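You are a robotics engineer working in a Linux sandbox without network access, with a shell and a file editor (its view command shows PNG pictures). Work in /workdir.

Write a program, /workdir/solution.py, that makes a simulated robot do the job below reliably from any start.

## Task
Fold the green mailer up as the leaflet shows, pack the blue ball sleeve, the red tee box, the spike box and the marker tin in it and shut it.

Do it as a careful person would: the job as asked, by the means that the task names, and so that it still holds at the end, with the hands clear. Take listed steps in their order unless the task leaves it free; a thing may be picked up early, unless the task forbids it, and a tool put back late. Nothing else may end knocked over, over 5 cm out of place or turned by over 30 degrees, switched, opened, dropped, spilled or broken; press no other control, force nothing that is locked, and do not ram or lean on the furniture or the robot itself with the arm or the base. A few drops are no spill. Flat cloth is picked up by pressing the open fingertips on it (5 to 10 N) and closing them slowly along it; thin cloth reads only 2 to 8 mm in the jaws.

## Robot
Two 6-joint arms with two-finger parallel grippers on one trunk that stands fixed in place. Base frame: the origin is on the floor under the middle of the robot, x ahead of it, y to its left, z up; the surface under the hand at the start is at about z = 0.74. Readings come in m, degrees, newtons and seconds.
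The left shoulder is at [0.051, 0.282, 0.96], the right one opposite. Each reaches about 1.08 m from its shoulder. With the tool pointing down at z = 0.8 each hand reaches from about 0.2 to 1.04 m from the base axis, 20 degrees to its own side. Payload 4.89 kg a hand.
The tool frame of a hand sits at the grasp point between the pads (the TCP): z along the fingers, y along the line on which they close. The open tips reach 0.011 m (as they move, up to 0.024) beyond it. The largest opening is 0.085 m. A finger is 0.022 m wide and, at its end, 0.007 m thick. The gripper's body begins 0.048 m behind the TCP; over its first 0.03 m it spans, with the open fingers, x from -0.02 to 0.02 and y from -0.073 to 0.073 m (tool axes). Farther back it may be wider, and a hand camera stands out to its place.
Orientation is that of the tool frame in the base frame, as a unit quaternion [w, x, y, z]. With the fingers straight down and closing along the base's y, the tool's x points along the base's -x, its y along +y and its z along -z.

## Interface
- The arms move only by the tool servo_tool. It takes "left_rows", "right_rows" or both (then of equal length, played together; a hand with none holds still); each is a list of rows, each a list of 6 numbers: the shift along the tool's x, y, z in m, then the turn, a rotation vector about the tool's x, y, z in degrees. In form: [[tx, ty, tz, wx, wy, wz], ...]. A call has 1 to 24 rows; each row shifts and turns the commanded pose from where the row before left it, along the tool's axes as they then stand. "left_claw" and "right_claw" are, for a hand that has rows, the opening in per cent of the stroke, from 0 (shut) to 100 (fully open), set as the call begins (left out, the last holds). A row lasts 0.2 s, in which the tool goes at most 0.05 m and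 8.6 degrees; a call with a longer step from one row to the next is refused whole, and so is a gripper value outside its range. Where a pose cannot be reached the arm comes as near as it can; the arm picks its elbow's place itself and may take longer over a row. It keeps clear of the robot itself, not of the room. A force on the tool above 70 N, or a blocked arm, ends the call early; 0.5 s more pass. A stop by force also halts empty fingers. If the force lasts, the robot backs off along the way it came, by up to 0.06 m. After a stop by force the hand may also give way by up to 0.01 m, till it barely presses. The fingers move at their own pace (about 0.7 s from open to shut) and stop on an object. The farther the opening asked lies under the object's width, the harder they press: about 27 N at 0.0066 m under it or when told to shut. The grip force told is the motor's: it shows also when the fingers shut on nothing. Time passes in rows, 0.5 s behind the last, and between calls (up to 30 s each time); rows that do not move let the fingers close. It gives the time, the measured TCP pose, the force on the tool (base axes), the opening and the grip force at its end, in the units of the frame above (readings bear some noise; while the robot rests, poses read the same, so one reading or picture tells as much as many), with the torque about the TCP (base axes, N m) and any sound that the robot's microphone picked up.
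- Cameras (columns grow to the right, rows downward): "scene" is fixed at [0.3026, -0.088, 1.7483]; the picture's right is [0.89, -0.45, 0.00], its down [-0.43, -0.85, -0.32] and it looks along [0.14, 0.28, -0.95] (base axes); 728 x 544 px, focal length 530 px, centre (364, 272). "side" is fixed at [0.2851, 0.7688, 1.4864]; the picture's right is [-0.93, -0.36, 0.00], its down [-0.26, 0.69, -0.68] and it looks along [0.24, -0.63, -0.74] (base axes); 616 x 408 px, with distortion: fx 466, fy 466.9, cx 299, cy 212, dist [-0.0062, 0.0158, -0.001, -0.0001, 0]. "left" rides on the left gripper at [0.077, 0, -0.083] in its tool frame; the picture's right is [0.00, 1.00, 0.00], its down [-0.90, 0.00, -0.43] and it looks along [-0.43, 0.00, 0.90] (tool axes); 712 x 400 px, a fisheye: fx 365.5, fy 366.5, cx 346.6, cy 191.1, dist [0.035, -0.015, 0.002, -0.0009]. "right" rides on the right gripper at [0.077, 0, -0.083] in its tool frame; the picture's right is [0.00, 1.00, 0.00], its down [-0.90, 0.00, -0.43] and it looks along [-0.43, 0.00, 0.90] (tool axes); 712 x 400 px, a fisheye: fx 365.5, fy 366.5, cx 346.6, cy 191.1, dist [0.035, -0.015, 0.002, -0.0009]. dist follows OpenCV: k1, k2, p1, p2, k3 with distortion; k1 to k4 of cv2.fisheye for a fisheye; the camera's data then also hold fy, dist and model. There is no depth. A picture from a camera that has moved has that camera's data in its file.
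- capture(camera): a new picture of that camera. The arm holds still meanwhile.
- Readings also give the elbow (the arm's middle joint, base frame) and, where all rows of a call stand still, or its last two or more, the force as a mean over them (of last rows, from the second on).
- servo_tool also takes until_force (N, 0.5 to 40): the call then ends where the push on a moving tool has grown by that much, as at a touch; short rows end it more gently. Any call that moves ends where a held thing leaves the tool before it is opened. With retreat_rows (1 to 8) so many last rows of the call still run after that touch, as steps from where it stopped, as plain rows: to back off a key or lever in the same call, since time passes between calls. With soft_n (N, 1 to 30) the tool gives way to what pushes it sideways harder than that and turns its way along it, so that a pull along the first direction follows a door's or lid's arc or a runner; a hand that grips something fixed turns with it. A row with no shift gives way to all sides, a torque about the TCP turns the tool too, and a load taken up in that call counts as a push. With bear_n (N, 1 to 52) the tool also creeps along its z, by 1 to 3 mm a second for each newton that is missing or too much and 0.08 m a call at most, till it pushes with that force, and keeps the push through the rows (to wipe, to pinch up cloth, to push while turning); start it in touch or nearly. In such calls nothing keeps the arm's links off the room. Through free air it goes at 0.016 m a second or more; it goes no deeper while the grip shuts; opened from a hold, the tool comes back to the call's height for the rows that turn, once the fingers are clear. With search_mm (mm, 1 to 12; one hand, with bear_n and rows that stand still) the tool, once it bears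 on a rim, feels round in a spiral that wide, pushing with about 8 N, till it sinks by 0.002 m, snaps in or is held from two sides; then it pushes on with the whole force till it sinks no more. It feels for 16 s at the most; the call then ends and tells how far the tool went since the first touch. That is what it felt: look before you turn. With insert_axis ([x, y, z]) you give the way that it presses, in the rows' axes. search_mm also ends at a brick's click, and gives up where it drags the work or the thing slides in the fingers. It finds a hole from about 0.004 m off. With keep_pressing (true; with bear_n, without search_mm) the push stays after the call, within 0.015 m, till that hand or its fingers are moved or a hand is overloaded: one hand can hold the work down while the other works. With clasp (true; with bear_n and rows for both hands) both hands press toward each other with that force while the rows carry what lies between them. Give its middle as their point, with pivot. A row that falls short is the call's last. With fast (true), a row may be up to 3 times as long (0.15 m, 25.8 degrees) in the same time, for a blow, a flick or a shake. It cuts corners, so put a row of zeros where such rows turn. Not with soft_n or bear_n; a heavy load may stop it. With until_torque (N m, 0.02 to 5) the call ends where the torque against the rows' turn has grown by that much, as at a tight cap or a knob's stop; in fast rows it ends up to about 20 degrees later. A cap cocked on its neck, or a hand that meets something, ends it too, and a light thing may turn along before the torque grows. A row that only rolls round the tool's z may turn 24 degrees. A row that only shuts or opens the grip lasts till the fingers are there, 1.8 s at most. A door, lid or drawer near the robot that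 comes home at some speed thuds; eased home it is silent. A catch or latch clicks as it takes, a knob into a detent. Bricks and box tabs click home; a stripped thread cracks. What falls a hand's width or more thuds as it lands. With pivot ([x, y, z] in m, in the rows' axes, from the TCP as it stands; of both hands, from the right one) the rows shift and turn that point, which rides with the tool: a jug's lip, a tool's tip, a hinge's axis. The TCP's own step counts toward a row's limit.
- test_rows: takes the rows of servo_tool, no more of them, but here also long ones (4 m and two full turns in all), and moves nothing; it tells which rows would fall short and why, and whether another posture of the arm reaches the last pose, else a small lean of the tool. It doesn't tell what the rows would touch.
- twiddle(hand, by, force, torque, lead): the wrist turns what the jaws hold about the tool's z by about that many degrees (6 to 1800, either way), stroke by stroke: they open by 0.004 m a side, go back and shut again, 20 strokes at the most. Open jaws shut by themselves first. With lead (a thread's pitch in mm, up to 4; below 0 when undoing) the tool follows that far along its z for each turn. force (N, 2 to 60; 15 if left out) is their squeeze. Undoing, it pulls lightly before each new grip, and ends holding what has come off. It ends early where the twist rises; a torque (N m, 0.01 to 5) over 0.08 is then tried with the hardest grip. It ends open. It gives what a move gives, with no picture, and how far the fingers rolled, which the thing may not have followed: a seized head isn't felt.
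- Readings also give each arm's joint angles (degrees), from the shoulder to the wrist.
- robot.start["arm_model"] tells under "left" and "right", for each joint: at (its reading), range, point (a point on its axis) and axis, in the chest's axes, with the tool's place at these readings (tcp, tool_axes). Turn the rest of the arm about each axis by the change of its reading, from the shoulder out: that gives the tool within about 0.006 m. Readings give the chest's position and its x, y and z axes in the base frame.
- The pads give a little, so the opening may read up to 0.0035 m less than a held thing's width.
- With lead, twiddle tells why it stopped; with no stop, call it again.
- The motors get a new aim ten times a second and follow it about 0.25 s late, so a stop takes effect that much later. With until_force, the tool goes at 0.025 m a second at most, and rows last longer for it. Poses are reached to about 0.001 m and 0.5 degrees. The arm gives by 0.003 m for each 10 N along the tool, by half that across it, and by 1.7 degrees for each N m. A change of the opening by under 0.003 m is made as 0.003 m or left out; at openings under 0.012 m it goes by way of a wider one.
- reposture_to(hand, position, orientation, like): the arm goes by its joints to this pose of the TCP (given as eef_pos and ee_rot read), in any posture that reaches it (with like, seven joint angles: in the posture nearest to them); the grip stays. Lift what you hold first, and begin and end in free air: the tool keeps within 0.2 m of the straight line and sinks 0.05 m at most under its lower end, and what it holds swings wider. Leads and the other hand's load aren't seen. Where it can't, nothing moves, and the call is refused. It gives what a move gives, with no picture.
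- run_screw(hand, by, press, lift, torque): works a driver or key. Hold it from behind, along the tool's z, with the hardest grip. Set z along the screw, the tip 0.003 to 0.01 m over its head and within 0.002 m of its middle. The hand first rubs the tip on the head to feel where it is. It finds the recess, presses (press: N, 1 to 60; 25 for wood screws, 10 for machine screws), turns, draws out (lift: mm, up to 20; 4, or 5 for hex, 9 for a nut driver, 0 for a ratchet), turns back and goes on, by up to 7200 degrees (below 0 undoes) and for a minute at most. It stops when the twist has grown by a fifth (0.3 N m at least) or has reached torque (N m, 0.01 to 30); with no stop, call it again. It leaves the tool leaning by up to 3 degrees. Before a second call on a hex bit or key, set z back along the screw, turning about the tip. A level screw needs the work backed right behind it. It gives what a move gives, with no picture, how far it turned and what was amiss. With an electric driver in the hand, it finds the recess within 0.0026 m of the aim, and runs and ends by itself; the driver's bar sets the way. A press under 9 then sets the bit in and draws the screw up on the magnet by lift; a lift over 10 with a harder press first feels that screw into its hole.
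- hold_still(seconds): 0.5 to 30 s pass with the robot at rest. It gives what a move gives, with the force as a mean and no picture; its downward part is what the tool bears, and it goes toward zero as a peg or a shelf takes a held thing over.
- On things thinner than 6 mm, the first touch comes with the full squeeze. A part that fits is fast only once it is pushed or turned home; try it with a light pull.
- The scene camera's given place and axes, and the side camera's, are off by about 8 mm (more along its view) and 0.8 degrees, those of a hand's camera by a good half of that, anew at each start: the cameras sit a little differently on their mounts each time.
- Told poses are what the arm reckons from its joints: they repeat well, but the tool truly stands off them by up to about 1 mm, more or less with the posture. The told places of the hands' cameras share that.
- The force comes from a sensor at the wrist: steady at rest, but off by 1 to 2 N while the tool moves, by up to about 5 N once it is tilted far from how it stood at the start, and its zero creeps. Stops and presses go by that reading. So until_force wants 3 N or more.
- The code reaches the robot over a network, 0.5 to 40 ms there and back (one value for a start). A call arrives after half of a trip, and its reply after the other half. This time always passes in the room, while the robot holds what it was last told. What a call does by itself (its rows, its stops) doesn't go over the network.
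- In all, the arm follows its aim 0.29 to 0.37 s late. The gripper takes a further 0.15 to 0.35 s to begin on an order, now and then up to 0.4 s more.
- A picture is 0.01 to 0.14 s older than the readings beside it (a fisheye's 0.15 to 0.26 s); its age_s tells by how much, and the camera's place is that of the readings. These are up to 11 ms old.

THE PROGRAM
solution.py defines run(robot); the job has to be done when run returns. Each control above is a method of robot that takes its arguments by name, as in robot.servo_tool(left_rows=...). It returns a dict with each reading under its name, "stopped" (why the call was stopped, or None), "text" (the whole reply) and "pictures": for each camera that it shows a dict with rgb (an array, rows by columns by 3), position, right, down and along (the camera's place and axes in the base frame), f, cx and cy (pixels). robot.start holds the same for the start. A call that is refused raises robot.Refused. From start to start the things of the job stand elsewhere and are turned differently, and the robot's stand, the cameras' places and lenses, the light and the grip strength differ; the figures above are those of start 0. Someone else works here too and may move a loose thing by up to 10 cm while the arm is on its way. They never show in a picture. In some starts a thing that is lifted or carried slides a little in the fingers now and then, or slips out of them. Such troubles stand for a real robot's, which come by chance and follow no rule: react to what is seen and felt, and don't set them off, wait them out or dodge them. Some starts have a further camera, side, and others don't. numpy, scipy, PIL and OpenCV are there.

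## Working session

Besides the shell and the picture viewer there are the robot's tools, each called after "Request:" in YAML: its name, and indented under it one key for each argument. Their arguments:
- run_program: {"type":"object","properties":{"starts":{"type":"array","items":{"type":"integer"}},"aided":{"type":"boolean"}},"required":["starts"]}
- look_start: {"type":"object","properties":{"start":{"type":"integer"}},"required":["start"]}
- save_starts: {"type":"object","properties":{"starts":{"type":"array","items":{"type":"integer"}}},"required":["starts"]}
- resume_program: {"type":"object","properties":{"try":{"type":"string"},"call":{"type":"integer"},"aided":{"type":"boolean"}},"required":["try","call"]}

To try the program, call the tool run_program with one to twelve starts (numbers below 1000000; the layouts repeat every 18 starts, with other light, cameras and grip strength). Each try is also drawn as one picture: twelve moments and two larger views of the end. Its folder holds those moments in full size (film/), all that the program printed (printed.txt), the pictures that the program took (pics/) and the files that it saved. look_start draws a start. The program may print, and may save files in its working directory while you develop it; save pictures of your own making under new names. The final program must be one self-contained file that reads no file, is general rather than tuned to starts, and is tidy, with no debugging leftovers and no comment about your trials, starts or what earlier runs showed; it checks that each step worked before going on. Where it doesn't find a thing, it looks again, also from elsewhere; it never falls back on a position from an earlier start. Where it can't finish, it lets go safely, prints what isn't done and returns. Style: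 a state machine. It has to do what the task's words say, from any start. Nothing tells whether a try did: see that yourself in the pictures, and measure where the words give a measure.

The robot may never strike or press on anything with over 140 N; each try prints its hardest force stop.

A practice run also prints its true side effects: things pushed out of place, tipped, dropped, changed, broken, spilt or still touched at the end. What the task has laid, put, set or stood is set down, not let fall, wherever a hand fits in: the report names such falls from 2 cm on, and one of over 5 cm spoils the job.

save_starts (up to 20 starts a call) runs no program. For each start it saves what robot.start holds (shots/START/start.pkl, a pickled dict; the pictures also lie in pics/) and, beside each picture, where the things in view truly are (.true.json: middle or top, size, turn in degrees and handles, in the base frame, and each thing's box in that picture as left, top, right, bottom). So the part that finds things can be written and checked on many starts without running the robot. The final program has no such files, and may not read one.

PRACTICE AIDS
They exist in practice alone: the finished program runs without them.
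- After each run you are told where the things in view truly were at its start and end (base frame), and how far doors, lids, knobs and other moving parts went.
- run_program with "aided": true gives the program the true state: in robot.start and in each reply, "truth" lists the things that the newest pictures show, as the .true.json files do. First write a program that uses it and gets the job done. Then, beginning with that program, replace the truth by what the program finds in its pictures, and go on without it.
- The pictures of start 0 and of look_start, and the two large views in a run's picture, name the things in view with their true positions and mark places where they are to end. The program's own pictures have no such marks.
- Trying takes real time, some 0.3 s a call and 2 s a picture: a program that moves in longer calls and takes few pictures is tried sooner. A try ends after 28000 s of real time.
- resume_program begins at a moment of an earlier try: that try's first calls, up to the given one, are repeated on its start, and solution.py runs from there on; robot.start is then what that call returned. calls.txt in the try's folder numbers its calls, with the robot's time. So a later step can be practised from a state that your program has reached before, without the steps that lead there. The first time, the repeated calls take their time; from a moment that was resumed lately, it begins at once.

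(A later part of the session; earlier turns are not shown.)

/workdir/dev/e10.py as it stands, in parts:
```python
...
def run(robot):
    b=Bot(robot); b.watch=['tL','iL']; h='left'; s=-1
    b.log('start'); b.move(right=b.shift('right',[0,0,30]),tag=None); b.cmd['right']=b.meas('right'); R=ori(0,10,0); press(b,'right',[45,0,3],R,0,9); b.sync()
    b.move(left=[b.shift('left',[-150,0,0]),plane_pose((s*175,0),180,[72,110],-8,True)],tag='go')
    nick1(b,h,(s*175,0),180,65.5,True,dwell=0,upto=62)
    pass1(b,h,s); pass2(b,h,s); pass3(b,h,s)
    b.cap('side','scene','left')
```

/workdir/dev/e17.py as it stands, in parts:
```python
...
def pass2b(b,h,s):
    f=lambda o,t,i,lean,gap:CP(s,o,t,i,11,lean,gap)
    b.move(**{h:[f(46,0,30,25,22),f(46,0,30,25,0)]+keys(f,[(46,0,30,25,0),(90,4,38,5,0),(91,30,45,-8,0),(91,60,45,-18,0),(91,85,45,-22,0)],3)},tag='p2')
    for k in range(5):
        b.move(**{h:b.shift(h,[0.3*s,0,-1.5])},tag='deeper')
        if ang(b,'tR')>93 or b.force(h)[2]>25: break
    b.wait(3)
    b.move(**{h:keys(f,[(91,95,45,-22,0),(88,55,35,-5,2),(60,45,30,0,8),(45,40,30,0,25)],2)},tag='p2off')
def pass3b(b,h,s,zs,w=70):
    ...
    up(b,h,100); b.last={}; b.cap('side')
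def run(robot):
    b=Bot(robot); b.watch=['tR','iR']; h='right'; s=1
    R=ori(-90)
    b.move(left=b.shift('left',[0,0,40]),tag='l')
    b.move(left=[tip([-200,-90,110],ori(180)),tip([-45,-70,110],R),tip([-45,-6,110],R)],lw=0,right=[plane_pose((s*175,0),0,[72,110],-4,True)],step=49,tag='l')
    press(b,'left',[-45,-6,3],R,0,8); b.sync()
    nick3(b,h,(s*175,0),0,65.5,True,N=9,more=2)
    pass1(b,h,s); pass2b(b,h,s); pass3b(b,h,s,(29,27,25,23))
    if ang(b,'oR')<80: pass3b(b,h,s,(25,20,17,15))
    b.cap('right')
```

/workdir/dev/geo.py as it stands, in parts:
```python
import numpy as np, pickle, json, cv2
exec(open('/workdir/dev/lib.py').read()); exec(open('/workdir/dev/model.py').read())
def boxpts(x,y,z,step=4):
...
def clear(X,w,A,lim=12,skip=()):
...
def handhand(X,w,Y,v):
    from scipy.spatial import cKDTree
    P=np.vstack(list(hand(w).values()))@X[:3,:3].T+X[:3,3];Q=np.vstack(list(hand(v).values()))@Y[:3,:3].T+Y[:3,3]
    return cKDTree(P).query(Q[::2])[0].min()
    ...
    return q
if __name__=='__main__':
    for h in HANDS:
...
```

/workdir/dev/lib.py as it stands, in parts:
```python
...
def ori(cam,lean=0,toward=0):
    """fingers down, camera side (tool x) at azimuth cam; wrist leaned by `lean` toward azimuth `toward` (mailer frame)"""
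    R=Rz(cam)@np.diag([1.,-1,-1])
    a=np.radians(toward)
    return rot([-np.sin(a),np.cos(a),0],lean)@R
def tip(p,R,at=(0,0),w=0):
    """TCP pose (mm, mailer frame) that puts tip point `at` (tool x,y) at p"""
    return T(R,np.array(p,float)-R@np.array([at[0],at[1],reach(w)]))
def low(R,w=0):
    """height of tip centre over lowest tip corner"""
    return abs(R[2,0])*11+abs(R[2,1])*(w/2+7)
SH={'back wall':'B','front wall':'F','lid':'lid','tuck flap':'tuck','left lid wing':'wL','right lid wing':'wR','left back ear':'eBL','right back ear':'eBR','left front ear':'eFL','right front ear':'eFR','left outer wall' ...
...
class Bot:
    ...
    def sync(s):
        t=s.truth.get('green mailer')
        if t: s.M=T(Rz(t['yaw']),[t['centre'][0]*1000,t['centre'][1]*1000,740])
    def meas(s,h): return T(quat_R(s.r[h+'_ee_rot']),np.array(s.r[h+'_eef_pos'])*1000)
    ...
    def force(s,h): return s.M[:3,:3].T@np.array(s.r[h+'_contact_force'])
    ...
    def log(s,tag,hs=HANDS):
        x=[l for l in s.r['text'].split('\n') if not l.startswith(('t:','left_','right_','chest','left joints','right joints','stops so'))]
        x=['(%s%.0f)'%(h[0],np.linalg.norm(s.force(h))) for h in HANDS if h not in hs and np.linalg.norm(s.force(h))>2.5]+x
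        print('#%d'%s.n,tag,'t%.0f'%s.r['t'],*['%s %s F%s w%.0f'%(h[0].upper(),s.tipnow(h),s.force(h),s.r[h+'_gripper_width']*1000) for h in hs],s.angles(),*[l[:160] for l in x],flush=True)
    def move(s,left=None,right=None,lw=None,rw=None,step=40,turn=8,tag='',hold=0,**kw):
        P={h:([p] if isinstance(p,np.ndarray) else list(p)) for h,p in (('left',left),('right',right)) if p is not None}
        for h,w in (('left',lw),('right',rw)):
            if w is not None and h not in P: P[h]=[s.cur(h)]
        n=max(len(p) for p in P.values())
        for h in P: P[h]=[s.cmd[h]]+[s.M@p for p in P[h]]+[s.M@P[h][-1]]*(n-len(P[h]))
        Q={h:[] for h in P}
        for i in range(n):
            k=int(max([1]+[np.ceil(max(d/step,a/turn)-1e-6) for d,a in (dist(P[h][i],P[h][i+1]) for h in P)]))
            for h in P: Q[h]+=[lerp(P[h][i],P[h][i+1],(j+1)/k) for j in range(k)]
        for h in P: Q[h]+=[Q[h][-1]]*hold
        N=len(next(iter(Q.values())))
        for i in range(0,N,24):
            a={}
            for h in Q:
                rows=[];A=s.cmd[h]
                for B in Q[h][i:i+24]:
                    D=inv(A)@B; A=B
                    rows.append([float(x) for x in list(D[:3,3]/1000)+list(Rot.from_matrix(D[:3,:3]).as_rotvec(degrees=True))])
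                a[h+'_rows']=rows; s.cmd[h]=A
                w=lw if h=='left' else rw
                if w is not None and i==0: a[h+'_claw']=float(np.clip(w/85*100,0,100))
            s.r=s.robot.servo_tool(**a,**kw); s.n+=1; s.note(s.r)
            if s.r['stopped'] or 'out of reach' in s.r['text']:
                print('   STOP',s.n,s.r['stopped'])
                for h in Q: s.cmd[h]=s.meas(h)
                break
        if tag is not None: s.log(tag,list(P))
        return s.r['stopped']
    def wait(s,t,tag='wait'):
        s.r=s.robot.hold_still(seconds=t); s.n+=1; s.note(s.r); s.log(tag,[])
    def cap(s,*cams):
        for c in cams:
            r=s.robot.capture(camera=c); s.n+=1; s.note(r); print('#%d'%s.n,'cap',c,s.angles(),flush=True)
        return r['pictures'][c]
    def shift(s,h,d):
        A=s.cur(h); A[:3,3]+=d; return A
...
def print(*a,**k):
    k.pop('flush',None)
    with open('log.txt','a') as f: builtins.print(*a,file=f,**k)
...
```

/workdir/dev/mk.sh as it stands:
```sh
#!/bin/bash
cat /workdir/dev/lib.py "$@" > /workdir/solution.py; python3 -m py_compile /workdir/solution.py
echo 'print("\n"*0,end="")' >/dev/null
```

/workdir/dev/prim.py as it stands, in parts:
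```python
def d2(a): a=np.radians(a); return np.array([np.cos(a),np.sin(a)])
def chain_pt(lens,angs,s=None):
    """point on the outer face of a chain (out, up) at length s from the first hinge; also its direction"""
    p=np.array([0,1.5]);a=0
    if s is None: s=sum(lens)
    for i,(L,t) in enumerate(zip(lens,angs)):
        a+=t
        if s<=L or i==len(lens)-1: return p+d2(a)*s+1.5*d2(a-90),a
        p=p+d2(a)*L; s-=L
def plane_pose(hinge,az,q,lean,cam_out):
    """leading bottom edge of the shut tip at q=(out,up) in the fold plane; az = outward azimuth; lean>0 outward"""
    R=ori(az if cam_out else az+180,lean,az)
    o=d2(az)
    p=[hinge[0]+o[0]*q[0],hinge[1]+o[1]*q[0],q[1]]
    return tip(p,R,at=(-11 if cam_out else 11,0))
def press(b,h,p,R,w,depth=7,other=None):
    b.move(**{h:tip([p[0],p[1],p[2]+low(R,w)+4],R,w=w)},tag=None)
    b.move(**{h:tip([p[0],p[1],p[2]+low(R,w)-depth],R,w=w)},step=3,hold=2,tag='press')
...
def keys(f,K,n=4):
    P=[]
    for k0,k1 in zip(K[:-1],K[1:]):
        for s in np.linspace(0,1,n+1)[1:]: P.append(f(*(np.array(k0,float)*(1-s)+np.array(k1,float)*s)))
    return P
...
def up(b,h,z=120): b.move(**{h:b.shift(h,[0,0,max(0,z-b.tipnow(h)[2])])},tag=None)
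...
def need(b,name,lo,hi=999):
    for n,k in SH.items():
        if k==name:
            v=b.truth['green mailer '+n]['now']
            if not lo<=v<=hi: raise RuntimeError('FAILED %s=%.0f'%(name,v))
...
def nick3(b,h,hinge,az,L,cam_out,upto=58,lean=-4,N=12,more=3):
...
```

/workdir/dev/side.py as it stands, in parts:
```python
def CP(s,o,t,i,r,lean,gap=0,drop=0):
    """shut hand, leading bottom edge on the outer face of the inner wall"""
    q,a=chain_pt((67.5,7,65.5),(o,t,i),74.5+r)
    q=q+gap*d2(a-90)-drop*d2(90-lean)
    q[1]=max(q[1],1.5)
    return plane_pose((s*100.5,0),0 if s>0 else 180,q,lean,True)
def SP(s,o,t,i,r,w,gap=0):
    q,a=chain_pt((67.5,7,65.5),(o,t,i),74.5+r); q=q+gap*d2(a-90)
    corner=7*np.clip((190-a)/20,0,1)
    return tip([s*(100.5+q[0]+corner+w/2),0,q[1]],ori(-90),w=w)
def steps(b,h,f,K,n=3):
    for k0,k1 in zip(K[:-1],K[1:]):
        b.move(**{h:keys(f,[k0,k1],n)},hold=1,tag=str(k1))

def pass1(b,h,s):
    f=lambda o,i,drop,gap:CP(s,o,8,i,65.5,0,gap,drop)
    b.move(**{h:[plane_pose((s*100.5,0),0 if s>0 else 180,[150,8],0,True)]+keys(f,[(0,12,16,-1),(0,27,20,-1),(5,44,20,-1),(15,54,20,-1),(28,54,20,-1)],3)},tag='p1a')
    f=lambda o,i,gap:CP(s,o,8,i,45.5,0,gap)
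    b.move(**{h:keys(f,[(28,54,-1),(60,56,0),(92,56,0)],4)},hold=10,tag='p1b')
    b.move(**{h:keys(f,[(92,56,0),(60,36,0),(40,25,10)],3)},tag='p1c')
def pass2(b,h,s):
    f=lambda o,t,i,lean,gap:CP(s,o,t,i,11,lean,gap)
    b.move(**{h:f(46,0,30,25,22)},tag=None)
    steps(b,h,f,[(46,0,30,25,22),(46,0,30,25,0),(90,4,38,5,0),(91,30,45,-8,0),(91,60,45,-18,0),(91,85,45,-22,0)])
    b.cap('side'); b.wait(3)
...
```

```bash
cd /workdir/dev; python3 - <<'E'
s=open('side.py').read()
s=s.replace("    return plane_pose((s*100.5,0),0 if s>0 else 180,q,lean,True)\ndef SP","    return tip([s*(100.5+q[0]),0,q[1]],ori(-90,lean,90-90*s),at=(0,7*s))\ndef SP")
s=s.replace("[plane_pose((s*100.5,0),0 if s>0 else 180,[150,8],0,True)]","[tip([s*265,0,40],ori(-90)),tip([s*258,0,8],ori(-90))]")
s=s.replace("[(28,54,-1),(60,56,0),(92,56,0)],4)},hold=10","[(28,54,-1),(60,50,0),(88,42,0)],4)},hold=3").replace("[(92,56,0),(60,36,0),(40,25,10)]","[(88,42,0),(60,34,0),(40,25,10)]")
open('side.py','w').write(s)
s=open('e17.py').read()
s=s.replace("f(46,0,30,25,22),f(46,0,30,25,0)]+keys(f,[(46,0,30,25,0),(90,4,38,5,0),(91,30,45,-8,0),(91,60,45,-18,0),(91,85,45,-22,0)]","f(44,0,30,40,22),f(44,0,30,40,0)]+keys(f,[(44,0,30,40,0),(90,4,38,10,0),(91,30,45,0,0),(91,60,45,-5,0),(91,85,45,-10,0)]")
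s=s.replace("[(91,95,45,-22,0),(88,55,35,-5,2),(60,45,30,0,8),(45,40,30,0,25)]","[(91,95,45,-10,0),(88,55,35,0,2),(60,45,30,0,8),(45,40,30,0,25)]")
s=s.replace("    R=ori(-90)\n","    R=ori(-135,12,-135)\n").replace("tip([-45,-70,110],R),tip([-45,-6,110],R)","tip([-40,-70,110],R),tip([-40,-3,110],R)").replace("[-45,-6,3]","[-40,-3,3]")
s=s.replace("def run(robot):\n    b=Bot(robot);","def run(robot):\n    b=Bot(robot); b.strict=True;").replace("tag='l')\n    b.move(left=[tip([-200","tag='l'); b.sync()\n    b.move(left=[tip([-200")
open('e17.py','w').write(s)
s=open('lib.py').read()
s=s.replace("        if tag is not None: s.log(tag,list(P))\n","        if tag is not None: s.log(tag,list(P))\n        if getattr(s,'strict',0) and ('out of reach' in s.r['text'] or 'passed its limit' in s.r['text']): s.log('ABORT'); raise SystemExit\n")
open('lib.py','w').write(s)
E
cat > t2.py <<'E'
exec(open('geo.py').read().split("if __name__")[0].replace("exec(open('/workdir/dev/lib.py').read())","exec(open('/workdir/dev/lib.py').read().split('import builtins')[0])")); exec(open('prim.py').read()); exec(open('side.py').read())
A=dict(B=89,F=89,eBL=94,eFL=89,eBR=90,eFR=90,wL=53,tuck=5)
X=tip([-40,-3,3+low(ori(-135,12,-135))],ori(-135,12,-135)); print(clear(X,0,A,8,skip=('base',)))
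for o,t,i,r,l in [(0,8,27,45,0),(28,8,54,45,0),(88,8,42,45.5,0),(44,0,30,11,40),(90,4,38,11,10),(91,30,45,11,0),(91,60,45,11,-5),(91,90,45,11,-10),(91,95,45,11,-10)]:
    Y=CP(1,o,t,i,r,l); print(o,t,i,round(handhand(X,0,Y,0)),{k:float(v) for k,v in clear(Y,0,dict(A,oR=o,tR=t,iR=i),6).items()})
E
python3 t2.py; ./mk.sh model.py prim.py side.py e17.py
```

```text
{'pad+:table': np.float64(3.0), 'pad-:table': np.float64(3.0), 'link:F': np.float64(2.9)}
0 8 27 163 {'pad+:iR': -1.1, 'pad-:iR': -0.9}
28 8 54 127 {'pad+:iR': 0.0}
88 8 42 40 {'pad+:iR': 0.0, 'pad-:iR': 4.7}
44 0 30 167 {'pad+:iR': 0.0, 'link:iR': -0.5}
90 4 38 77 {'pad+:iR': 0.0, 'pad-:iR': 4.3}
91 30 45 52 {'pad+:tR': 5.2, 'pad+:iR': 0.0, 'pad-:tR': 3.5, 'pad-:iR': 1.7}
91 60 45 39 {'pad+:tR': 3.3, 'pad+:iR': -1.3, 'pad-:oR': 3.5, 'pad-:tR': -0.4, 'pad-:iR': -1.3}
91 90 45 31 {'pad+:tR': 2.5, 'pad+:iR': -1.1, 'pad-:oR': 0.5, 'pad-:tR': -0.7, 'pad-:iR': -1.1}
91 95 45 32 {'pad+:tR': 2.3, 'pad+:iR': -1.2, 'pad-:oR': -0.1, 'pad-:tR': -0.0, 'pad-:iR': -1.2}
```

```bash
cd /workdir/dev; cat > e17.py <<'E'
def ang(b,k):
    for n,kk in SH.items():
        if kk==k: return b.truth['green mailer '+n]['now']
def roll(b,h,s,w=60):
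    def E(o,i,drop,gap):
        X=SP(s,o,8,i,65.5,w,gap); X[2,3]-=drop; return X
    A=E(0,12,14,8); Z=A.copy(); Z[2,3]+=40
    b.move(**{h:[Z,A],h[0]+'w':w},step=49,tag='at')
    b.move(**{h:keys(E,[(0,12,14,-1),(0,27,20,-1),(5,44,20,-1),(15,54,20,-1),(28,54,20,-1)],2)},tag='a')
    f=lambda o,t,i,r,gap=0:SP(s,o,t,i,r,w,gap)
    b.move(**{h:keys(f,[(28,8,54,45.5,-1),(91,10,54,45,0)],6)},tag='b')
    steps(b,h,f,[(91,10,54,45),(91,14,52,18),(91,50,50,14),(91,90,48,13)])
    for k in range(5):
        if ang(b,'tR')>91 or b.force(h)[2]>25: break
        b.move(**{h:b.shift(h,[0,0,-1.5])},tag='deeper')
    b.wait(2)
    steps(b,h,f,[(91,95,52,13),(91,95,55,42),(91,92,65,42)])
def squeeze(b,h,s,zs):
    for (ww,ui),z in zip(((34,77),(22,84),(14,89),(11,91.5)),zs):
        b.move(**{h:tip([s*(ui+ww/2),0,z],ori(-90),w=ww),h[0]+'w':ww},hold=1,step=5,tag='sq%d'%ww)
    b.move(**{h:b.shift(h,[0,0,-5]),h[0]+'w':8},hold=1,step=2,tag='shut')
    b.move(**{h:b.shift(h,[0,0,-5])},hold=1,step=2,tag='drag')
    b.move(**{h[0]+'w':0},hold=3,tag='hard')
    b.move(**{h[0]+'w':40},hold=3,tag='open')
def run(robot):
    b=Bot(robot); b.strict=True; b.watch=['tR','iR']; h='right'; s=1
    R=ori(-135,12,-135)
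    b.move(left=b.shift('left',[0,0,40]),tag='l'); b.cmd['left']=b.meas('left')
    b.move(left=[tip([-200,-90,110],ori(180)),tip([-40,-70,110],R),tip([-40,-1,110],R)],lw=0,right=[plane_pose((s*175,0),0,[72,110],-4,True)],step=49,tag='l')
    b.sync()
    press(b,'left',[-40,-1,3],R,0,6); b.sync()
    nick3(b,h,(s*175,0),0,65.5,True,N=9,more=2)
    roll(b,h,s); squeeze(b,h,s,(29,27,25,23))
    if ang(b,'iR')<84 or ang(b,'iR')>94: squeeze(b,h,s,(20,14,10,15))
    up(b,h,100); b.last={}; b.cap('side','right')
E
./mk.sh model.py prim.py side.py e17.py
```

```text
(no output)
```

Request:
resume_program:
  try: "030_start4"
  call: 74
  aided: true

```text
start 4: the program ran to its end; ended at 260 s after 44 calls; force stops 0; side effects: prize box is still touched; picture: runs/033_start4/film.png
truly, at the start (base frame, m): green mailer middle [0.429, 0.252, 0.741], turned -90.0 degrees; blue ball sleeve middle [0.549, -0.045, 0.772], turned -19.0 degrees; green mailer inside top [0.433, 0.252, 0.743], turned -90.0 degrees; red tee box middle [0.524, -0.119, 0.76], turned -19.0 degrees; spike box middle [0.457, -0.178, 0.762], turned -19.0 degrees; marker tin middle [0.543, -0.207, 0.759], turned -19.0 degrees; prize goods board middle [0.524, -0.119, 0.744], turned -19.0 degrees; green mailer back wall middle [0.519, 0.252, 0.741], turned to -0.0 degrees (shut 90.0, open 0.0); green mailer right back ear middle [0.518, 0.13, 0.741], turned to 0.0 degrees (shut 90.0, open 0.0); green mailer lid middle [0.608, 0.253, 0.741], turned to -0.0 degrees (shut 90.0, open 0.0); green mailer right lid wing middle [0.608, 0.138, 0.741], turned to 0.0 degrees (shut 90.0, open 0.0); green mailer right outer wall middle [0.43, 0.118, 0.741], turned to -0.0 degrees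 (shut 90.0, open 0.0); green mailer right wall top middle [0.43, 0.081, 0.741], turned to 0.0 degrees (shut 90.0, open 0.0); green mailer left back ear middle [0.517, 0.375, 0.741], turned to 0.0 degrees (shut 90.0, open 0.0); green mailer tuck flap middle [0.692, 0.253, 0.741], turned to -0.0 degrees (shut 90.0, open 0.0); green mailer right inner wall middle [0.43, 0.044, 0.741], turned to 0.0 degrees (shut 90.0, open 0.0)
truly, at the end (base frame, m): green mailer middle [0.432, 0.255, 0.741], turned -87.0 degrees; blue ball sleeve middle [0.549, -0.045, 0.772], turned -19.0 degrees; green mailer inside top [0.436, 0.256, 0.743], turned -87.0 degrees; red tee box middle [0.524, -0.119, 0.76], turned -19.0 degrees; spike box middle [0.457, -0.178, 0.762], turned -19.0 degrees; marker tin middle [0.543, -0.207, 0.759], turned -19.0 degrees; green mailer left front ear middle [0.395, 0.352, 0.774], turned to 88.9 degrees (shut 90.0, open 0.0); green mailer right lid wing middle [0.497, 0.144, 0.863], turned to -0.8 degrees (shut 90.0, open 0.0); green mailer left back ear middle [0.46, 0.353, 0.774], turned to 93.8 degrees (shut 90.0, open 0.0); green mailer front wall middle [0.375, 0.253, 0.775], turned to 88.6 degrees (shut 90.0, open 0.0); green mailer back wall middle [0.489, 0.258, 0.775], turned to 88.2 degrees (shut 90.0, open 0.0); green mailer right front ear middle [0.404, 0.156, 0.774], turned to 88.5 degrees (shut 90.0, open 0.0); green mailer right back ear middle [0.469, 0.159, 0.774], turned to 88.6 degrees (shut 90.0, open 0.0); green mailer left outer wall middle [0.425, 0.39, 0.742], turned to 0.1 degrees (shut 90.0, open 0.0); green mailer lid middle [0.491, 0.258, 0.863], turned to 1.2 degrees (shut 90.0, open 0.0); green mailer left lid wing middle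 [0.466, 0.362, 0.864], turned to 52.7 degrees (shut 90.0, open 0.0)
truly, parts that move: green mailer back wall turns from 90 (shut) to 0 (open) degrees: -0 at the start, -0 to 89.3 on the way, 88.2 at the end; green mailer right back ear turns from 90 (shut) to 0 (open) degrees: 0 at the start, 0 to 90.2 on the way, 88.6 at the end; green mailer lid turns from 90 (shut) to 0 (open) degrees: -0 at the start, -0 to 1.3 on the way, 1.2 at the end; green mailer right lid wing turns from 90 (shut) to 0 (open) degrees: 0 at the start, -0.8 to 0 on the way, -0.8 at the end; green mailer right outer wall turns from 90 (shut) to 0 (open) degrees: -0 at the start, -0.1 to 0.1 on the way, 0.1 at the end; green mailer right wall top turns from 90 (shut) to 0 (open) degrees: 0 at the start, -3.4 to 13.7 on the way, -0.5 at the end; green mailer left back ear turns from 90 (shut) to 0 (open) degrees: 0 at the start, 0 to 93.9 on the way, 93.8 at the end; green mailer tuck flap turns from 90 (shut) to 0 (open) degrees: -0 at the start, -0 to 5.4 on the way, 5.4 at the end
```

```bash
cd /workdir/runs; cut -c1-190 033_start4/log.txt | sed 's/ t0//'
```

```text
#1 l t196 L [-196.3    5.7   36.7] F[ 0.5 -0.  -0.5] w85 B=89 F=89 tuck=5 wL=53 eBL=94 eFL=89 tR? iR? | -0 -1 1 y0
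#2 l t199 L [-39.5  -2.  110.1] F[ 1.2  0.1 -0.2] w0 R [258.1  -0.8 110.4] F[0.5 0.8 0.3] w0 | -0 -1 1 y0
#4 press t202 L [-40.   -1.2   4.5] F[ 2.2 -2.7 14.4] w0 eFR=93 tR? | 0 0 1 y0
#7 edge t206 R [251.2  -1.4   0.8] F[5.9 1.1 4.1] w0 | 0 0 1 y0 (l15)
#8 edge+ t207 R [251.1  -1.4   0.8] F[8.  1.  5.1] w0 | 0 0 1 y0 (l14)
#9 lift t209 R [242.1  -1.3  32.6] F[8.1 0.7 2.1] w0 tR=14 iR=14 | -1 0 1 y0 (l14)
#10 lift t211 R [220.4  -0.9  56.9] F[ 6.8 -0.3  6.4] w0 tR=10 iR=47 | -2 1 1 y0 (l14)
#11 free t212 R [261.1  -1.4  59.7] F[-0.5  0.5 -0.3] w0 tR=-0 iR=19 | -2 1 1 y0 (l14)
#12 at t215 R [277.2  -1.2   1.2] F[1.9 1.3 0.6] w60 tR=-3 iR=8 | -2 1 1 y0 (l14)
#13 a t218 R [202.8  -0.8  82.6] F[0.2 0.7 0.3] w60 tR=-0 iR=19 | -2 1 1 y0 (l15)
#14 b t220 R [94.7 -0.8 96. ] F[0.7 0.6 0.1] w60 eBR=90 tR? iR? | -2 1 1 y0 (l14)
#15 (91, 14, 52, 18) t222 R [119.3  -0.9  84.7] F[ 0.   0.4 -0.3] w60 iR? | -2 1 1 y0 (l14)
#16 (91, 50, 50, 14) t223 R [110.3  -0.8  72.4] F[0.4 0.7 0. ] w60 iR? | -2 1 1 y0 (l14)
#17 (91, 90, 48, 13) t225 R [113.2  -0.7  60.7] F[-0.4  0.4 -0.1] w60 iR? | -2 1 1 y0 (l14)
#18 deeper t226 R [113.4  -1.   58.6] F[-0.1  0.6  0.3] w60 iR? | -2 1 1 y0 (l14)
#19 deeper t226 R [113.2  -1.   57.9] F[-0.5  0.3  0.6] w60 iR? | -2 1 1 y0 (l14)
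#20 deeper t227 R [113.5  -1.4  56.1] F[0.  0.8 0.7] w60 iR? | -2 1 1 y0 (l14)
#21 deeper t228 R [112.8  -1.3  54.2] F[-0.1  0.5  0.6] w60 iR? | -2 1 1 y0 (l14)
#22 deeper t229 R [113.4  -0.7  52.7] F[-0.1  0.6  0.5] w60 iR? | -2 1 1 y0 (l14)
#23 wait t231 iR? | -2 1 1 y0 (l14)
#24 (91, 95, 55, 42) t233 R [100.8  -1.2  32.6] F[0.2 0.5 0.4] w60 iR? | -2 1 1 y0 (l14)
#25 (91, 92, 65, 42) t234 R [105.6  -1.3  30.1] F[-0.1  0.7  0. ] w60 iR? | -2 1 1 y0 (l14)
#26 sq34 t236 R [94.6 -0.8 29.1] F[ 0.5  0.4 -0.4] w34 iR? | -2 1 1 y0 (l14)
#27 sq22 t237 R [95.8 -0.7 27.4] F[-0.1  0.6 -0.2] w22 iR? | -2 1 1 y0 (l14)
#28 sq14 t238 R [96.1 -0.8 25.2] F[-0.2  0.2 -0.4] w14 iR? | -2 1 1 y0 (l14)
#29 sq11 t239 R [97.6 -0.7 23.4] F[-0.2  0.3  0. ] w11 iR? | -1 1 1 y0 (l15)
#30 shut t242 R [97.5 -0.9 18.6] F[0.2 0.4 0.3] w8 eFR=91 iR? | -1 1 1 y0 (l14)
#31 drag t243 R [97.8 -1.4 12.7] F[0.1 0.3 0.2] w8 iR? | -1 1 1 y0 (l14)
#32 hard t245 R [96.8 -1.1 13. ] F[-0.6  0.9 -0.1] w3 eFR=89 iR? | -1 1 1 y0 (l14)
#33 open t247 R [96.9 -1.2 14.8] F[0.1 0.4 0. ] w40 iR? | -1 1 1 y0 (l14)
#34 sq34 t248 R [94.8 -1.1 19.3] F[ 0.1  0.5 -0.1] w34 iR? | -1 1 1 y0 (l14)
#35 sq22 t249 R [95.2 -1.3 14.2] F[0.  0.8 0.2] w22 iR? | -1 1 1 y0 (l14)
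#36 sq14 t250 R [96.6 -0.8 10.1] F[-0.3  0.2  0. ] w14 iR? | -1 1 1 y0 (l14)
#37 sq11 t252 R [97.2 -0.4 15.4] F[-0.2  0.5 -0.5] w11 iR? | -1 1 1 y0 (l14)
#38 shut t254 R [97.4 -0.9  9.9] F[0.2 0.6 0.1] w8 iR? | -1 1 1 y0 (l14)
#39 drag t255 R [97.6 -1.3  5.2] F[-0.2  0.4  0.4] w8 | -1 1 1 y0 (l14)
#40 hard t257 R [97.6 -1.4  5.4] F[-0.6  0.6  0.6] w3 eBR=88 | -1 1 1 y0 (l14)
#41 open t259 R [97.5 -1.6  6.3] F[-0.3  0.6  0.2] w40 | -1 1 1 y0 (l14)
#43 cap side B=88 F=89 wL=53 eBL=94 eBR=89 eFL=89 eFR=88 tR? iR? | -1 1 1 y0
#44 cap right tR? iR? | -1 1 1 y0
```

```bash
cd /workdir/dev; python3 - <<'E'
s=open('e17.py').read()
s=s.replace("X=SP(s,o,8,i,65.5,w,gap); X[2,3]-=drop; return X","X=SP(s,o,8,i,65.5,w); X[2,3]-=drop; X[0,3]+=s*gap; return X")
s=s.replace("A=E(0,12,14,8)","A=E(0,11,12,12)").replace("[(0,12,14,-1),(0,27,20,-1),(5,44,20,-1),(15,54,20,-1),(28,54,20,-1)],2)},tag='a')","[(0,11,12,12),(0,12,12,-1),(0,27,17,-1),(5,44,19,-1),(15,54,20,-1),(28,54,20,-1)],2)},tag='a'); need(b,'oR',10)")
s=s.replace("R,0,6); b.sync()","R,0,9); b.sync()")
open('e17.py','w').write(s)
E
./mk.sh model.py prim.py side.py e17.py
```

```text
(no output)
```

Request:
resume_program:
  try: "030_start4"
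  call: 74
  aided: true

```text
start 4: the program crashed; ended at 219 s after 13 calls; force stops 0; side effects: prize box is still touched; picture: runs/034_start4/film.png
truly, at the start (base frame, m): green mailer middle [0.429, 0.252, 0.741], turned -90.0 degrees; blue ball sleeve middle [0.549, -0.045, 0.772], turned -19.0 degrees; green mailer inside top [0.433, 0.252, 0.743], turned -90.0 degrees; red tee box middle [0.524, -0.119, 0.76], turned -19.0 degrees; spike box middle [0.457, -0.178, 0.762], turned -19.0 degrees; marker tin middle [0.543, -0.207, 0.759], turned -19.0 degrees; prize goods board middle [0.524, -0.119, 0.744], turned -19.0 degrees; green mailer back wall middle [0.519, 0.252, 0.741], turned to -0.0 degrees (shut 90.0, open 0.0); green mailer right back ear middle [0.518, 0.13, 0.741], turned to 0.0 degrees (shut 90.0, open 0.0); green mailer lid middle [0.608, 0.253, 0.741], turned to -0.0 degrees (shut 90.0, open 0.0); green mailer right lid wing middle [0.608, 0.138, 0.741], turned to 0.0 degrees (shut 90.0, open 0.0); green mailer right outer wall middle [0.43, 0.118, 0.741], turned to -0.0 degrees (shut 90.0, open 0.0); green mailer right wall top middle [0.43, 0.081, 0.741], turned to 0.0 degrees (shut 90.0, open 0.0); green mailer left back ear middle [0.517, 0.375, 0.741], turned to 0.0 degrees (shut 90.0, open 0.0); green mailer tuck flap middle [0.692, 0.253, 0.741], turned to -0.0 degrees (shut 90.0, open 0.0); green mailer right inner wall middle [0.43, 0.044, 0.741], turned to 0.0 degrees (shut 90.0, open 0.0)
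truly, at the end (base frame, m): green mailer middle [0.432, 0.255, 0.741], turned -87.0 degrees; blue ball sleeve middle [0.549, -0.045, 0.772], turned -19.0 degrees; green mailer inside top [0.436, 0.255, 0.743], turned -87.0 degrees; red tee box middle [0.524, -0.119, 0.76], turned -19.0 degrees; spike box middle [0.457, -0.178, 0.762], turned -19.0 degrees; marker tin middle [0.543, -0.207, 0.759], turned -19.0 degrees; green mailer left front ear middle [0.395, 0.351, 0.774], turned to 89.0 degrees (shut 90.0, open 0.0); green mailer left back ear middle [0.459, 0.352, 0.774], turned to 93.9 degrees (shut 90.0, open 0.0); green mailer front wall middle [0.375, 0.252, 0.775], turned to 89.0 degrees (shut 90.0, open 0.0); green mailer back wall middle [0.489, 0.257, 0.775], turned to 89.1 degrees (shut 90.0, open 0.0); green mailer right inner wall middle [0.442, 0.051, 0.757], turned to 28.3 degrees (shut 90.0, open 0.0); green mailer left outer wall middle [0.425, 0.389, 0.742], turned to 0.1 degrees (shut 90.0, open 0.0); green mailer right wall top middle [0.44, 0.083, 0.742], turned to -0.8 degrees (shut 90.0, open 0.0); green mailer right lid wing middle [0.495, 0.143, 0.863], turned to -0.8 degrees (shut 90.0, open 0.0); green mailer left lid wing middle [0.464, 0.361, 0.863], turned to 52.7 degrees (shut 90.0, open 0.0); green mailer right outer wall middle [0.438, 0.12, 0.742], turned to 0.4 degrees (shut 90.0, open 0.0)
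truly, parts that move: green mailer back wall turns from 90 (shut) to 0 (open) degrees: -0 at the start, -0 to 89.3 on the way, 89.1 at the end; green mailer right back ear turns from 90 (shut) to 0 (open) degrees: 0 at the start, 0 to 0 on the way, 0 at the end; green mailer lid turns from 90 (shut) to 0 (open) degrees: -0 at the start, -0 to 1.3 on the way, 1.3 at the end; green mailer right lid wing turns from 90 (shut) to 0 (open) degrees: 0 at the start, -0.8 to 0 on the way, -0.8 at the end; green mailer right outer wall turns from 90 (shut) to 0 (open) degrees: -0 at the start, -0.1 to 0.4 on the way, 0.4 at the end; green mailer right wall top turns from 90 (shut) to 0 (open) degrees: 0 at the start, -0.8 to 13.8 on the way, -0.8 at the end; green mailer left back ear turns from 90 (shut) to 0 (open) degrees: 0 at the start, 0 to 93.9 on the way, 93.9 at the end; green mailer tuck flap turns from 90 (shut) to 0 (open) degrees: -0 at the start, -0 to 5.4 on the way, 5.4 at the end
Traceback (most recent call last):
  File "solution.py", line 400, in run
    roll(b,h,s); squeeze(b,h,s,(29,27,25,23))
    ~~~~^^^^^^^
  File "solution.py", line 376, in roll
    b.move(**{h:keys(E,[(0,11,12,12),(0,12,12,-1),(0,27,17,-1),(5,44,19,-1),(15,54,20,-1),(28,54,20,-1)],2)},tag='a'); need(b,'oR',10)
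                                                                                                                       ~~~~^^^^^^^^^^^
  File "solution.py", line 269, in need
    if not lo<=v<=hi: raise RuntimeError('FAILED %s=%.0f'%(name,v))
                      ^^^^^^^^^^^^^^^^^^^^^^^^^^^^^^^^^^^^^^^^^^^^^
RuntimeError: FAILED oR=0
```

```bash
cd /workdir/runs; cut -c1-190 034_start4/log.txt | sed 's/ | .* t0//' | tail -n +8
```

```text
#11 free t213 R [261.7  -2.2  60.3] F[-0.2  0.3  0.3] w0 tR=-1 iR=19 (l23)
#12 at t216 R [287.   -2.3  10.8] F[0.1 0.6 0.5] w60 (l23)
#13 a t219 R [203.7  -2.1  83.1] F[ 0.5  0.6 -0.3] w60 iR=28 (l23)
```

```bash
cd /workdir/dev; python3 - <<'E'
s=open('e17.py').read()
a=s.index('def roll'); z=s.index('def squeeze')
s=s[:a]+'''def CP(s,o,t,i,r,lean,gap=0,drop=0):
    q,a=chain_pt((67.5,7,65.5),(o,t,i),74.5+r)
    q=q+gap*d2(a-90)-drop*d2(90-lean)
    q[1]=max(q[1],1.5)
    return plane_pose((s*100.5,-10),0 if s>0 else 180,q,lean,True)
def roll(b,h,s,w=70):
    f=lambda o,i,drop,gap:CP(s,o,8,i,65.5,0,gap,drop)
    b.move(**{h:[plane_pose((s*100.5,-10),0 if s>0 else 180,[150,8],0,True)]+keys(f,[(0,12,16,-1),(0,27,20,-1),(5,44,20,-1),(15,54,20,-1),(28,54,20,-1)],3)},tag='p1a'); need(b,'oR',10)
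    f=lambda o,t,i,r,lean,gap=0:CP(s,o,t,i,r,lean,gap)
    b.move(**{h:keys(f,[(28,8,54,45.5,0,-1),(55,8,52,40,0,0),(91,10,50,20,0,0)],4)},tag='b')
    steps(b,h,f,[(91,10,50,20,0),(91,30,48,11,-5),(91,60,45,11,-12),(91,75,45,9,-15)])
    for k in range(7):
        if ang(b,'tR')>91 or b.force(h)[2]>35: break
        b.move(**{h:b.shift(h,[0,0,-2])},tag='deeper')
    b.wait(2)
    b.move(**{h:keys(f,[(91,85,45,11,-15,0),(88,55,35,11,0,2),(60,45,30,11,0,8),(45,40,30,11,0,25)],2)},tag='p2off')
    f=lambda o,t,i,r,gap:SP(s,o,t,i,r,w,gap)
    up(b,h,150)
    t,i=ang(b,'tR'),ang(b,'iR')
    A=f(50,t,i,42,18); Z=A.copy(); Z[2,3]+=60
    b.move(**{h:[Z,A],h[0]+'w':w},step=49,tag='at')
    b.move(**{h:keys(f,[(50,t,i,42,18),(50,t,i,42,0),(90,t+22,i+10,42,0),(92,92,i+15,42,0)],3)},tag='in')
    b.move(**{h:keys(f,[(92,92,i+15,42,0),(91,92,max(65,i+18),42,0)],3)},tag='in')
'''+s[z:]
open('e17.py','w').write(s)
E
./mk.sh model.py prim.py side.py e17.py
```

```text
(no output)
```

Request:
resume_program:
  try: "030_start4"
  call: 74
  aided: true

```text
start 4: the program ran to its end; ended at 266 s after 48 calls; force stops 0; side effects: prize box is still touched; picture: runs/035_start4/film.png
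truly, at the start (base frame, m): green mailer middle [0.429, 0.252, 0.741], turned -90.0 degrees; blue ball sleeve middle [0.549, -0.045, 0.772], turned -19.0 degrees; green mailer inside top [0.433, 0.252, 0.743], turned -90.0 degrees; red tee box middle [0.524, -0.119, 0.76], turned -19.0 degrees; spike box middle [0.457, -0.178, 0.762], turned -19.0 degrees; marker tin middle [0.543, -0.207, 0.759], turned -19.0 degrees; prize goods board middle [0.524, -0.119, 0.744], turned -19.0 degrees; green mailer back wall middle [0.519, 0.252, 0.741], turned to -0.0 degrees (shut 90.0, open 0.0); green mailer right back ear middle [0.518, 0.13, 0.741], turned to 0.0 degrees (shut 90.0, open 0.0); green mailer lid middle [0.608, 0.253, 0.741], turned to -0.0 degrees (shut 90.0, open 0.0); green mailer right lid wing middle [0.608, 0.138, 0.741], turned to 0.0 degrees (shut 90.0, open 0.0); green mailer right outer wall middle [0.43, 0.118, 0.741], turned to -0.0 degrees (shut 90.0, open 0.0); green mailer right wall top middle [0.43, 0.081, 0.741], turned to 0.0 degrees (shut 90.0, open 0.0); green mailer left back ear middle [0.517, 0.375, 0.741], turned to 0.0 degrees (shut 90.0, open 0.0); green mailer tuck flap middle [0.692, 0.253, 0.741], turned to -0.0 degrees (shut 90.0, open 0.0); green mailer right inner wall middle [0.43, 0.044, 0.741], turned to 0.0 degrees (shut 90.0, open 0.0)
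truly, at the end (base frame, m): green mailer middle [0.434, 0.255, 0.741], turned -86.0 degrees; blue ball sleeve middle [0.549, -0.045, 0.772], turned -19.0 degrees; green mailer inside top [0.438, 0.256, 0.743], turned -86.0 degrees; red tee box middle [0.524, -0.119, 0.76], turned -19.0 degrees; spike box middle [0.457, -0.178, 0.762], turned -19.0 degrees; marker tin middle [0.543, -0.207, 0.759], turned -19.0 degrees; green mailer left front ear middle [0.395, 0.351, 0.774], turned to 88.9 degrees (shut 90.0, open 0.0); green mailer left back ear middle [0.459, 0.353, 0.774], turned to 93.8 degrees (shut 90.0, open 0.0); green mailer right lid wing middle [0.5, 0.145, 0.863], turned to -0.7 degrees (shut 90.0, open 0.0); green mailer front wall middle [0.377, 0.251, 0.775], turned to 88.9 degrees (shut 90.0, open 0.0); green mailer back wall middle [0.491, 0.259, 0.775], turned to 88.8 degrees (shut 90.0, open 0.0); green mailer right front ear middle [0.409, 0.155, 0.774], turned to 89.2 degrees (shut 90.0, open 0.0); green mailer left outer wall middle [0.424, 0.389, 0.742], turned to 0.2 degrees (shut 90.0, open 0.0); green mailer right back ear middle [0.473, 0.161, 0.774], turned to 90.2 degrees (shut 90.0, open 0.0); green mailer right inner wall middle [0.446, 0.095, 0.787], turned to 93.1 degrees (shut 90.0, open 0.0); green mailer lid middle [0.492, 0.259, 0.863], turned to 1.3 degrees (shut 90.0, open 0.0)
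truly, parts that move: green mailer back wall turns from 90 (shut) to 0 (open) degrees: -0 at the start, -0 to 89.4 on the way, 88.8 at the end; green mailer right back ear turns from 90 (shut) to 0 (open) degrees: 0 at the start, 0 to 103.6 on the way, 90.2 at the end; green mailer lid turns from 90 (shut) to 0 (open) degrees: -0 at the start, -0 to 1.3 on the way, 1.3 at the end; green mailer right lid wing turns from 90 (shut) to 0 (open) degrees: 0 at the start, -0.8 to 0 on the way, -0.7 at the end; green mailer right outer wall turns from 90 (shut) to 0 (open) degrees: -0 at the start, -0 to 66.9 on the way, -0 at the end; green mailer right wall top turns from 90 (shut) to 0 (open) degrees: 0 at the start, -0.5 to 22.5 on the way, 15.6 at the end; green mailer left back ear turns from 90 (shut) to 0 (open) degrees: 0 at the start, 0 to 93.9 on the way, 93.8 at the end; green mailer tuck flap turns from 90 (shut) to 0 (open) degrees: -0 at the start, -0 to 5.4 on the way, 5.4 at the end
```

```bash
cd /workdir/runs; cut -c1-190 035_start4/log.txt | sed 's/ | [-0-9 ]* y[-0-9]* t0//' | tail -n +8
```

```text
#11 free t212 R [261.5  -1.6  60. ] F[-0.5  0.6  0.1] w0 tR=-0 iR=19 (l23)
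#12 p1a t216 R [177.7 -10.9  82.7] F[1.9 0.8 0.6] w0 oR=24 tR=13 iR=54 (l23)
#13 b t218 R [ 92.3 -11.   87.2] F[0.6 0.7 1.6] w0 eBR=90 oR=67 iR=81 (l23)
#14 (91, 30, 48, 11, -5) t219 R [ 96.6 -10.8  79.9] F[0.7 1.1 1.6] w0 oR=62 iR=93 (l23)
#15 (91, 60, 45, 11, -12) t221 R [ 93.2 -11.1  73.3] F[0.6 0.3 1.9] w0 iR=102 (l23)
#16 (91, 75, 45, 9, -15) t222 R [ 93.9 -11.2  72.1] F[-0.1 -1.   4.4] w0 iR=105 (l23)
#17 deeper t223 R [ 93.9 -11.1  71.9] F[ 1.4 -1.7  8.4] w0 tR=11 (l22)
#18 deeper t224 R [ 93.7 -11.1  71.7] F[ 2.4 -2.2 13.1] w0 (l22)
#19 deeper t225 R [ 93.6 -11.1  71.6] F[ 0.5 -1.3 14.9] w0 iR=107 (l22)
#20 deeper t225 R [ 93.5 -11.   71.6] F[ 1.6 -2.3 19.2] w0 eBR=92 (l22)
#21 deeper t226 R [ 93.3 -11.   71.5] F[ 2.9 -2.8 24. ] w0 eFR=96 tR=10 (l22)
#22 deeper t227 R [ 93.  -10.9  71.3] F[ 3.3 -3.6 28.5] w0 eBR=95 eFR=98 (l22)
#23 deeper t228 R [ 92.6 -10.9  71. ] F[ 4.7 -4.6 32.8] w0 eBR=98 eFR=100 oR=63 (l22)
#24 wait t230 eBR=104 eFR=106 (l21) (r32)
#25 p2off t232 R [179.3 -11.2  78.1] F[-0.6  0.3  0.2] w0 eFR=93 oR=32 tR=1 iR=63 (l23)
#27 at t237 R [190.4  -1.  104.3] F[ 0.2  0.6 -0.1] w70 (l23)
#28 in t239 R [118.8  -1.1  27.3] F[0.7 1.  1. ] w70 eBR=90 oR=-0 tR=6 iR=122 (l22)
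#29 in t240 R [122.   -1.2  27.5] F[0.4 0.2 1.3] w70 iR=118 (l21)
#30 sq34 t242 R [94.3 -1.1 29. ] F[1.1 0.7 1. ] w35 eFR=91 oR=14 iR=152 (l21)
#31 sq22 t244 R [94.9 -1.6 26.8] F[0.3 1.  1. ] w22 oR=16 tR=7 iR=154 (l21)
#32 sq14 t245 R [95.7 -1.3 24.8] F[-0.3  0.6  1.3] w14 (l21)
#33 sq11 t246 R [96.6 -1.1 23. ] F[0.3 1.  1.4] w11 oR=14 tR=10 (l21)
#34 shut t248 R [96.8 -1.3 17.6] F[0.5 0.7 2.1] w8 tR=16 (l22)
#35 drag t250 R [97.  -1.1 12.9] F[-0.2  1.3  2.3] w8 tR=20 (l21)
#36 hard t252 R [96.9 -1.6 12.5] F[-0.7 -0.3  2.1] w3 eFR=89 oR=11 tR=15 (l22)
#37 open t254 R [96.2 -1.5 14.6] F[-2.3  1.2  1. ] w42 oR=-0 tR=9 (l22)
#38 sq34 t255 R [93.8 -1.3 19.7] F[-2.5 -1.   1.3] w35 iR=150 (l22)
#39 sq22 t256 R [94.3 -1.2 13.9] F[-2.  -1.7  1.8] w22 tR=12 iR=154 (l21)
#40 sq14 t257 R [95.7 -1.3 10.1] F[-1.9 -0.5  1.7] w14 tR=16 (l22)
#41 sq11 t258 R [96.5 -1.3 14.6] F[-0.6  1.6  1. ] w11 oR=4 tR=12 (l22)
#42 shut t260 R [96.9 -1.5  9.9] F[-1.   1.1  2.1] w8 tR=17 (l22)
#43 drag t261 R [96.6 -1.3  5.1] F[-1.3  1.4  2.1] w8 tR=22 (l22)
#44 hard t263 R [97.  -1.5  4.7] F[1.4 0.6 1.6] w3 oR=8 (l22)
#45 open t265 R [95.3 -1.8  7.4] F[-2.9  0.3  1.5] w42 oR=-0 tR=16 (l22)
#47 cap side B=89 F=89 eBL=94 eBR=90 eFL=89 eFR=89 tR? iR=93
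#48 cap right tR?
```

```bash
cd /workdir/dev; sed -n '1,/^def run/p' e14.py | head -n -1 | sed 's/plane_pose((s\*100.5,0)/plane_pose((s*100.5,-8)/' > side.py; python3 - <<'E'
s=open('e17.py').read()
a=s.index('def CP'); z=s.index('def squeeze')
s=s[:a]+'''def roll(b,h,s,w=70):
    pass1(b,h,s)
    f=lambda o,t,i,lean,gap:CP(s,o,t,i,11,lean,gap)
    b.move(**{h:[f(46,0,30,25,22),f(46,0,30,25,0)]+keys(f,[(46,0,30,25,0),(90,4,38,5,0),(91,30,45,-8,0),(91,60,45,-15,0),(91,80,45,-18,0)],3)},tag='p2'); need(b,'oR',85)
    for k in range(7):
        if ang(b,'tR')>91 or b.force(h)[2]>35: break
        b.move(**{h:b.shift(h,[0,0,-2])},tag='deeper')
    b.wait(2)
    b.move(**{h:keys(f,[(91,90,45,-18,0),(88,55,35,-5,2),(60,45,30,0,8),(45,40,30,0,25)],2)},tag='p2off')
    f=lambda o,t,i,r,gap:SP(s,o,t,i,r,w,gap)
    up(b,h,150)
    t,i=ang(b,'tR'),ang(b,'iR')
    A=f(50,t,i,42,18); Z=A.copy(); Z[2,3]+=60
    b.move(**{h:[Z,A],h[0]+'w':w},step=49,tag='at')
    b.move(**{h:keys(f,[(50,t,i,42,18),(50,t,i,42,0),(90,t+22,i+10,42,0),(92,92,i+15,42,0)],3)},tag='in')
    b.move(**{h:keys(f,[(92,92,i+15,42,0),(91,92,max(65,i+18),42,0)],3)},tag='in')
'''+s[z:]
open('e17.py','w').write(s)
E
./mk.sh model.py prim.py side.py e17.py
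```

```text
(no output)
```

Request:
resume_program:
  try: "030_start4"
  call: 74
  aided: true

```text
start 4: the program ran to its end; ended at 246 s after 27 calls; force stops 1, the hardest at 70 N; side effects: prize box is still touched; prize box right side is still touched; prize box right inner is still touched; picture: runs/036_start4/film.png
truly, at the start (base frame, m): green mailer middle [0.429, 0.252, 0.741], turned -90.0 degrees; blue ball sleeve middle [0.549, -0.045, 0.772], turned -19.0 degrees; green mailer inside top [0.433, 0.252, 0.743], turned -90.0 degrees; red tee box middle [0.524, -0.119, 0.76], turned -19.0 degrees; spike box middle [0.457, -0.178, 0.762], turned -19.0 degrees; marker tin middle [0.543, -0.207, 0.759], turned -19.0 degrees; prize goods board middle [0.524, -0.119, 0.744], turned -19.0 degrees; green mailer back wall middle [0.519, 0.252, 0.741], turned to -0.0 degrees (shut 90.0, open 0.0); green mailer right back ear middle [0.518, 0.13, 0.741], turned to 0.0 degrees (shut 90.0, open 0.0); green mailer lid middle [0.608, 0.253, 0.741], turned to -0.0 degrees (shut 90.0, open 0.0); green mailer right lid wing middle [0.608, 0.138, 0.741], turned to 0.0 degrees (shut 90.0, open 0.0); green mailer right outer wall middle [0.43, 0.118, 0.741], turned to -0.0 degrees (shut 90.0, open 0.0); green mailer right wall top middle [0.43, 0.081, 0.741], turned to 0.0 degrees (shut 90.0, open 0.0); green mailer left back ear middle [0.517, 0.375, 0.741], turned to 0.0 degrees (shut 90.0, open 0.0); green mailer tuck flap middle [0.692, 0.253, 0.741], turned to -0.0 degrees (shut 90.0, open 0.0); green mailer right inner wall middle [0.43, 0.044, 0.741], turned to 0.0 degrees (shut 90.0, open 0.0)
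truly, at the end (base frame, m): green mailer middle [0.432, 0.254, 0.741], turned -87.0 degrees; blue ball sleeve middle [0.549, -0.045, 0.772], turned -19.0 degrees; green mailer inside top [0.436, 0.254, 0.743], turned -87.0 degrees; red tee box middle [0.524, -0.119, 0.76], turned -19.0 degrees; spike box middle [0.457, -0.178, 0.762], turned -19.0 degrees; marker tin middle [0.543, -0.207, 0.759], turned -19.0 degrees; green mailer right inner wall middle [0.437, 0.166, 0.777], turned to 87.8 degrees (shut 90.0, open 0.0); green mailer right wall top middle [0.437, 0.156, 0.809], turned to 80.7 degrees (shut 90.0, open 0.0); green mailer right outer wall middle [0.438, 0.153, 0.775], turned to 89.1 degrees (shut 90.0, open 0.0); green mailer right front ear middle [0.405, 0.155, 0.774], turned to 89.4 degrees (shut 90.0, open 0.0); green mailer right back ear middle [0.469, 0.158, 0.774], turned to 89.4 degrees (shut 90.0, open 0.0); green mailer left front ear middle [0.395, 0.35, 0.774], turned to 88.9 degrees (shut 90.0, open 0.0); green mailer left back ear middle [0.459, 0.351, 0.774], turned to 93.8 degrees (shut 90.0, open 0.0); green mailer front wall middle [0.375, 0.251, 0.775], turned to 88.9 degrees (shut 90.0, open 0.0); green mailer back wall middle [0.489, 0.257, 0.775], turned to 89.0 degrees (shut 90.0, open 0.0); green mailer left outer wall middle [0.425, 0.388, 0.741], turned to 0.1 degrees (shut 90.0, open 0.0)
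truly, parts that move: green mailer back wall turns from 90 (shut) to 0 (open) degrees: -0 at the start, -0 to 89.3 on the way, 89 at the end; green mailer right back ear turns from 90 (shut) to 0 (open) degrees: 0 at the start, 0 to 90.3 on the way, 89.4 at the end; green mailer lid turns from 90 (shut) to 0 (open) degrees: -0 at the start, -0 to 1.3 on the way, 1.3 at the end; green mailer right lid wing turns from 90 (shut) to 0 (open) degrees: 0 at the start, -0.8 to 0 on the way, -0.8 at the end; green mailer right outer wall turns from 90 (shut) to 0 (open) degrees: -0 at the start, -0.1 to 89.5 on the way, 89.1 at the end; green mailer right wall top turns from 90 (shut) to 0 (open) degrees: 0 at the start, -0.6 to 94.6 on the way, 80.7 at the end; green mailer left back ear turns from 90 (shut) to 0 (open) degrees: 0 at the start, 0 to 93.9 on the way, 93.8 at the end; green mailer tuck flap turns from 90 (shut) to 0 (open) degrees: -0 at the start, -0 to 5.4 on the way, 5.4 at the end
```

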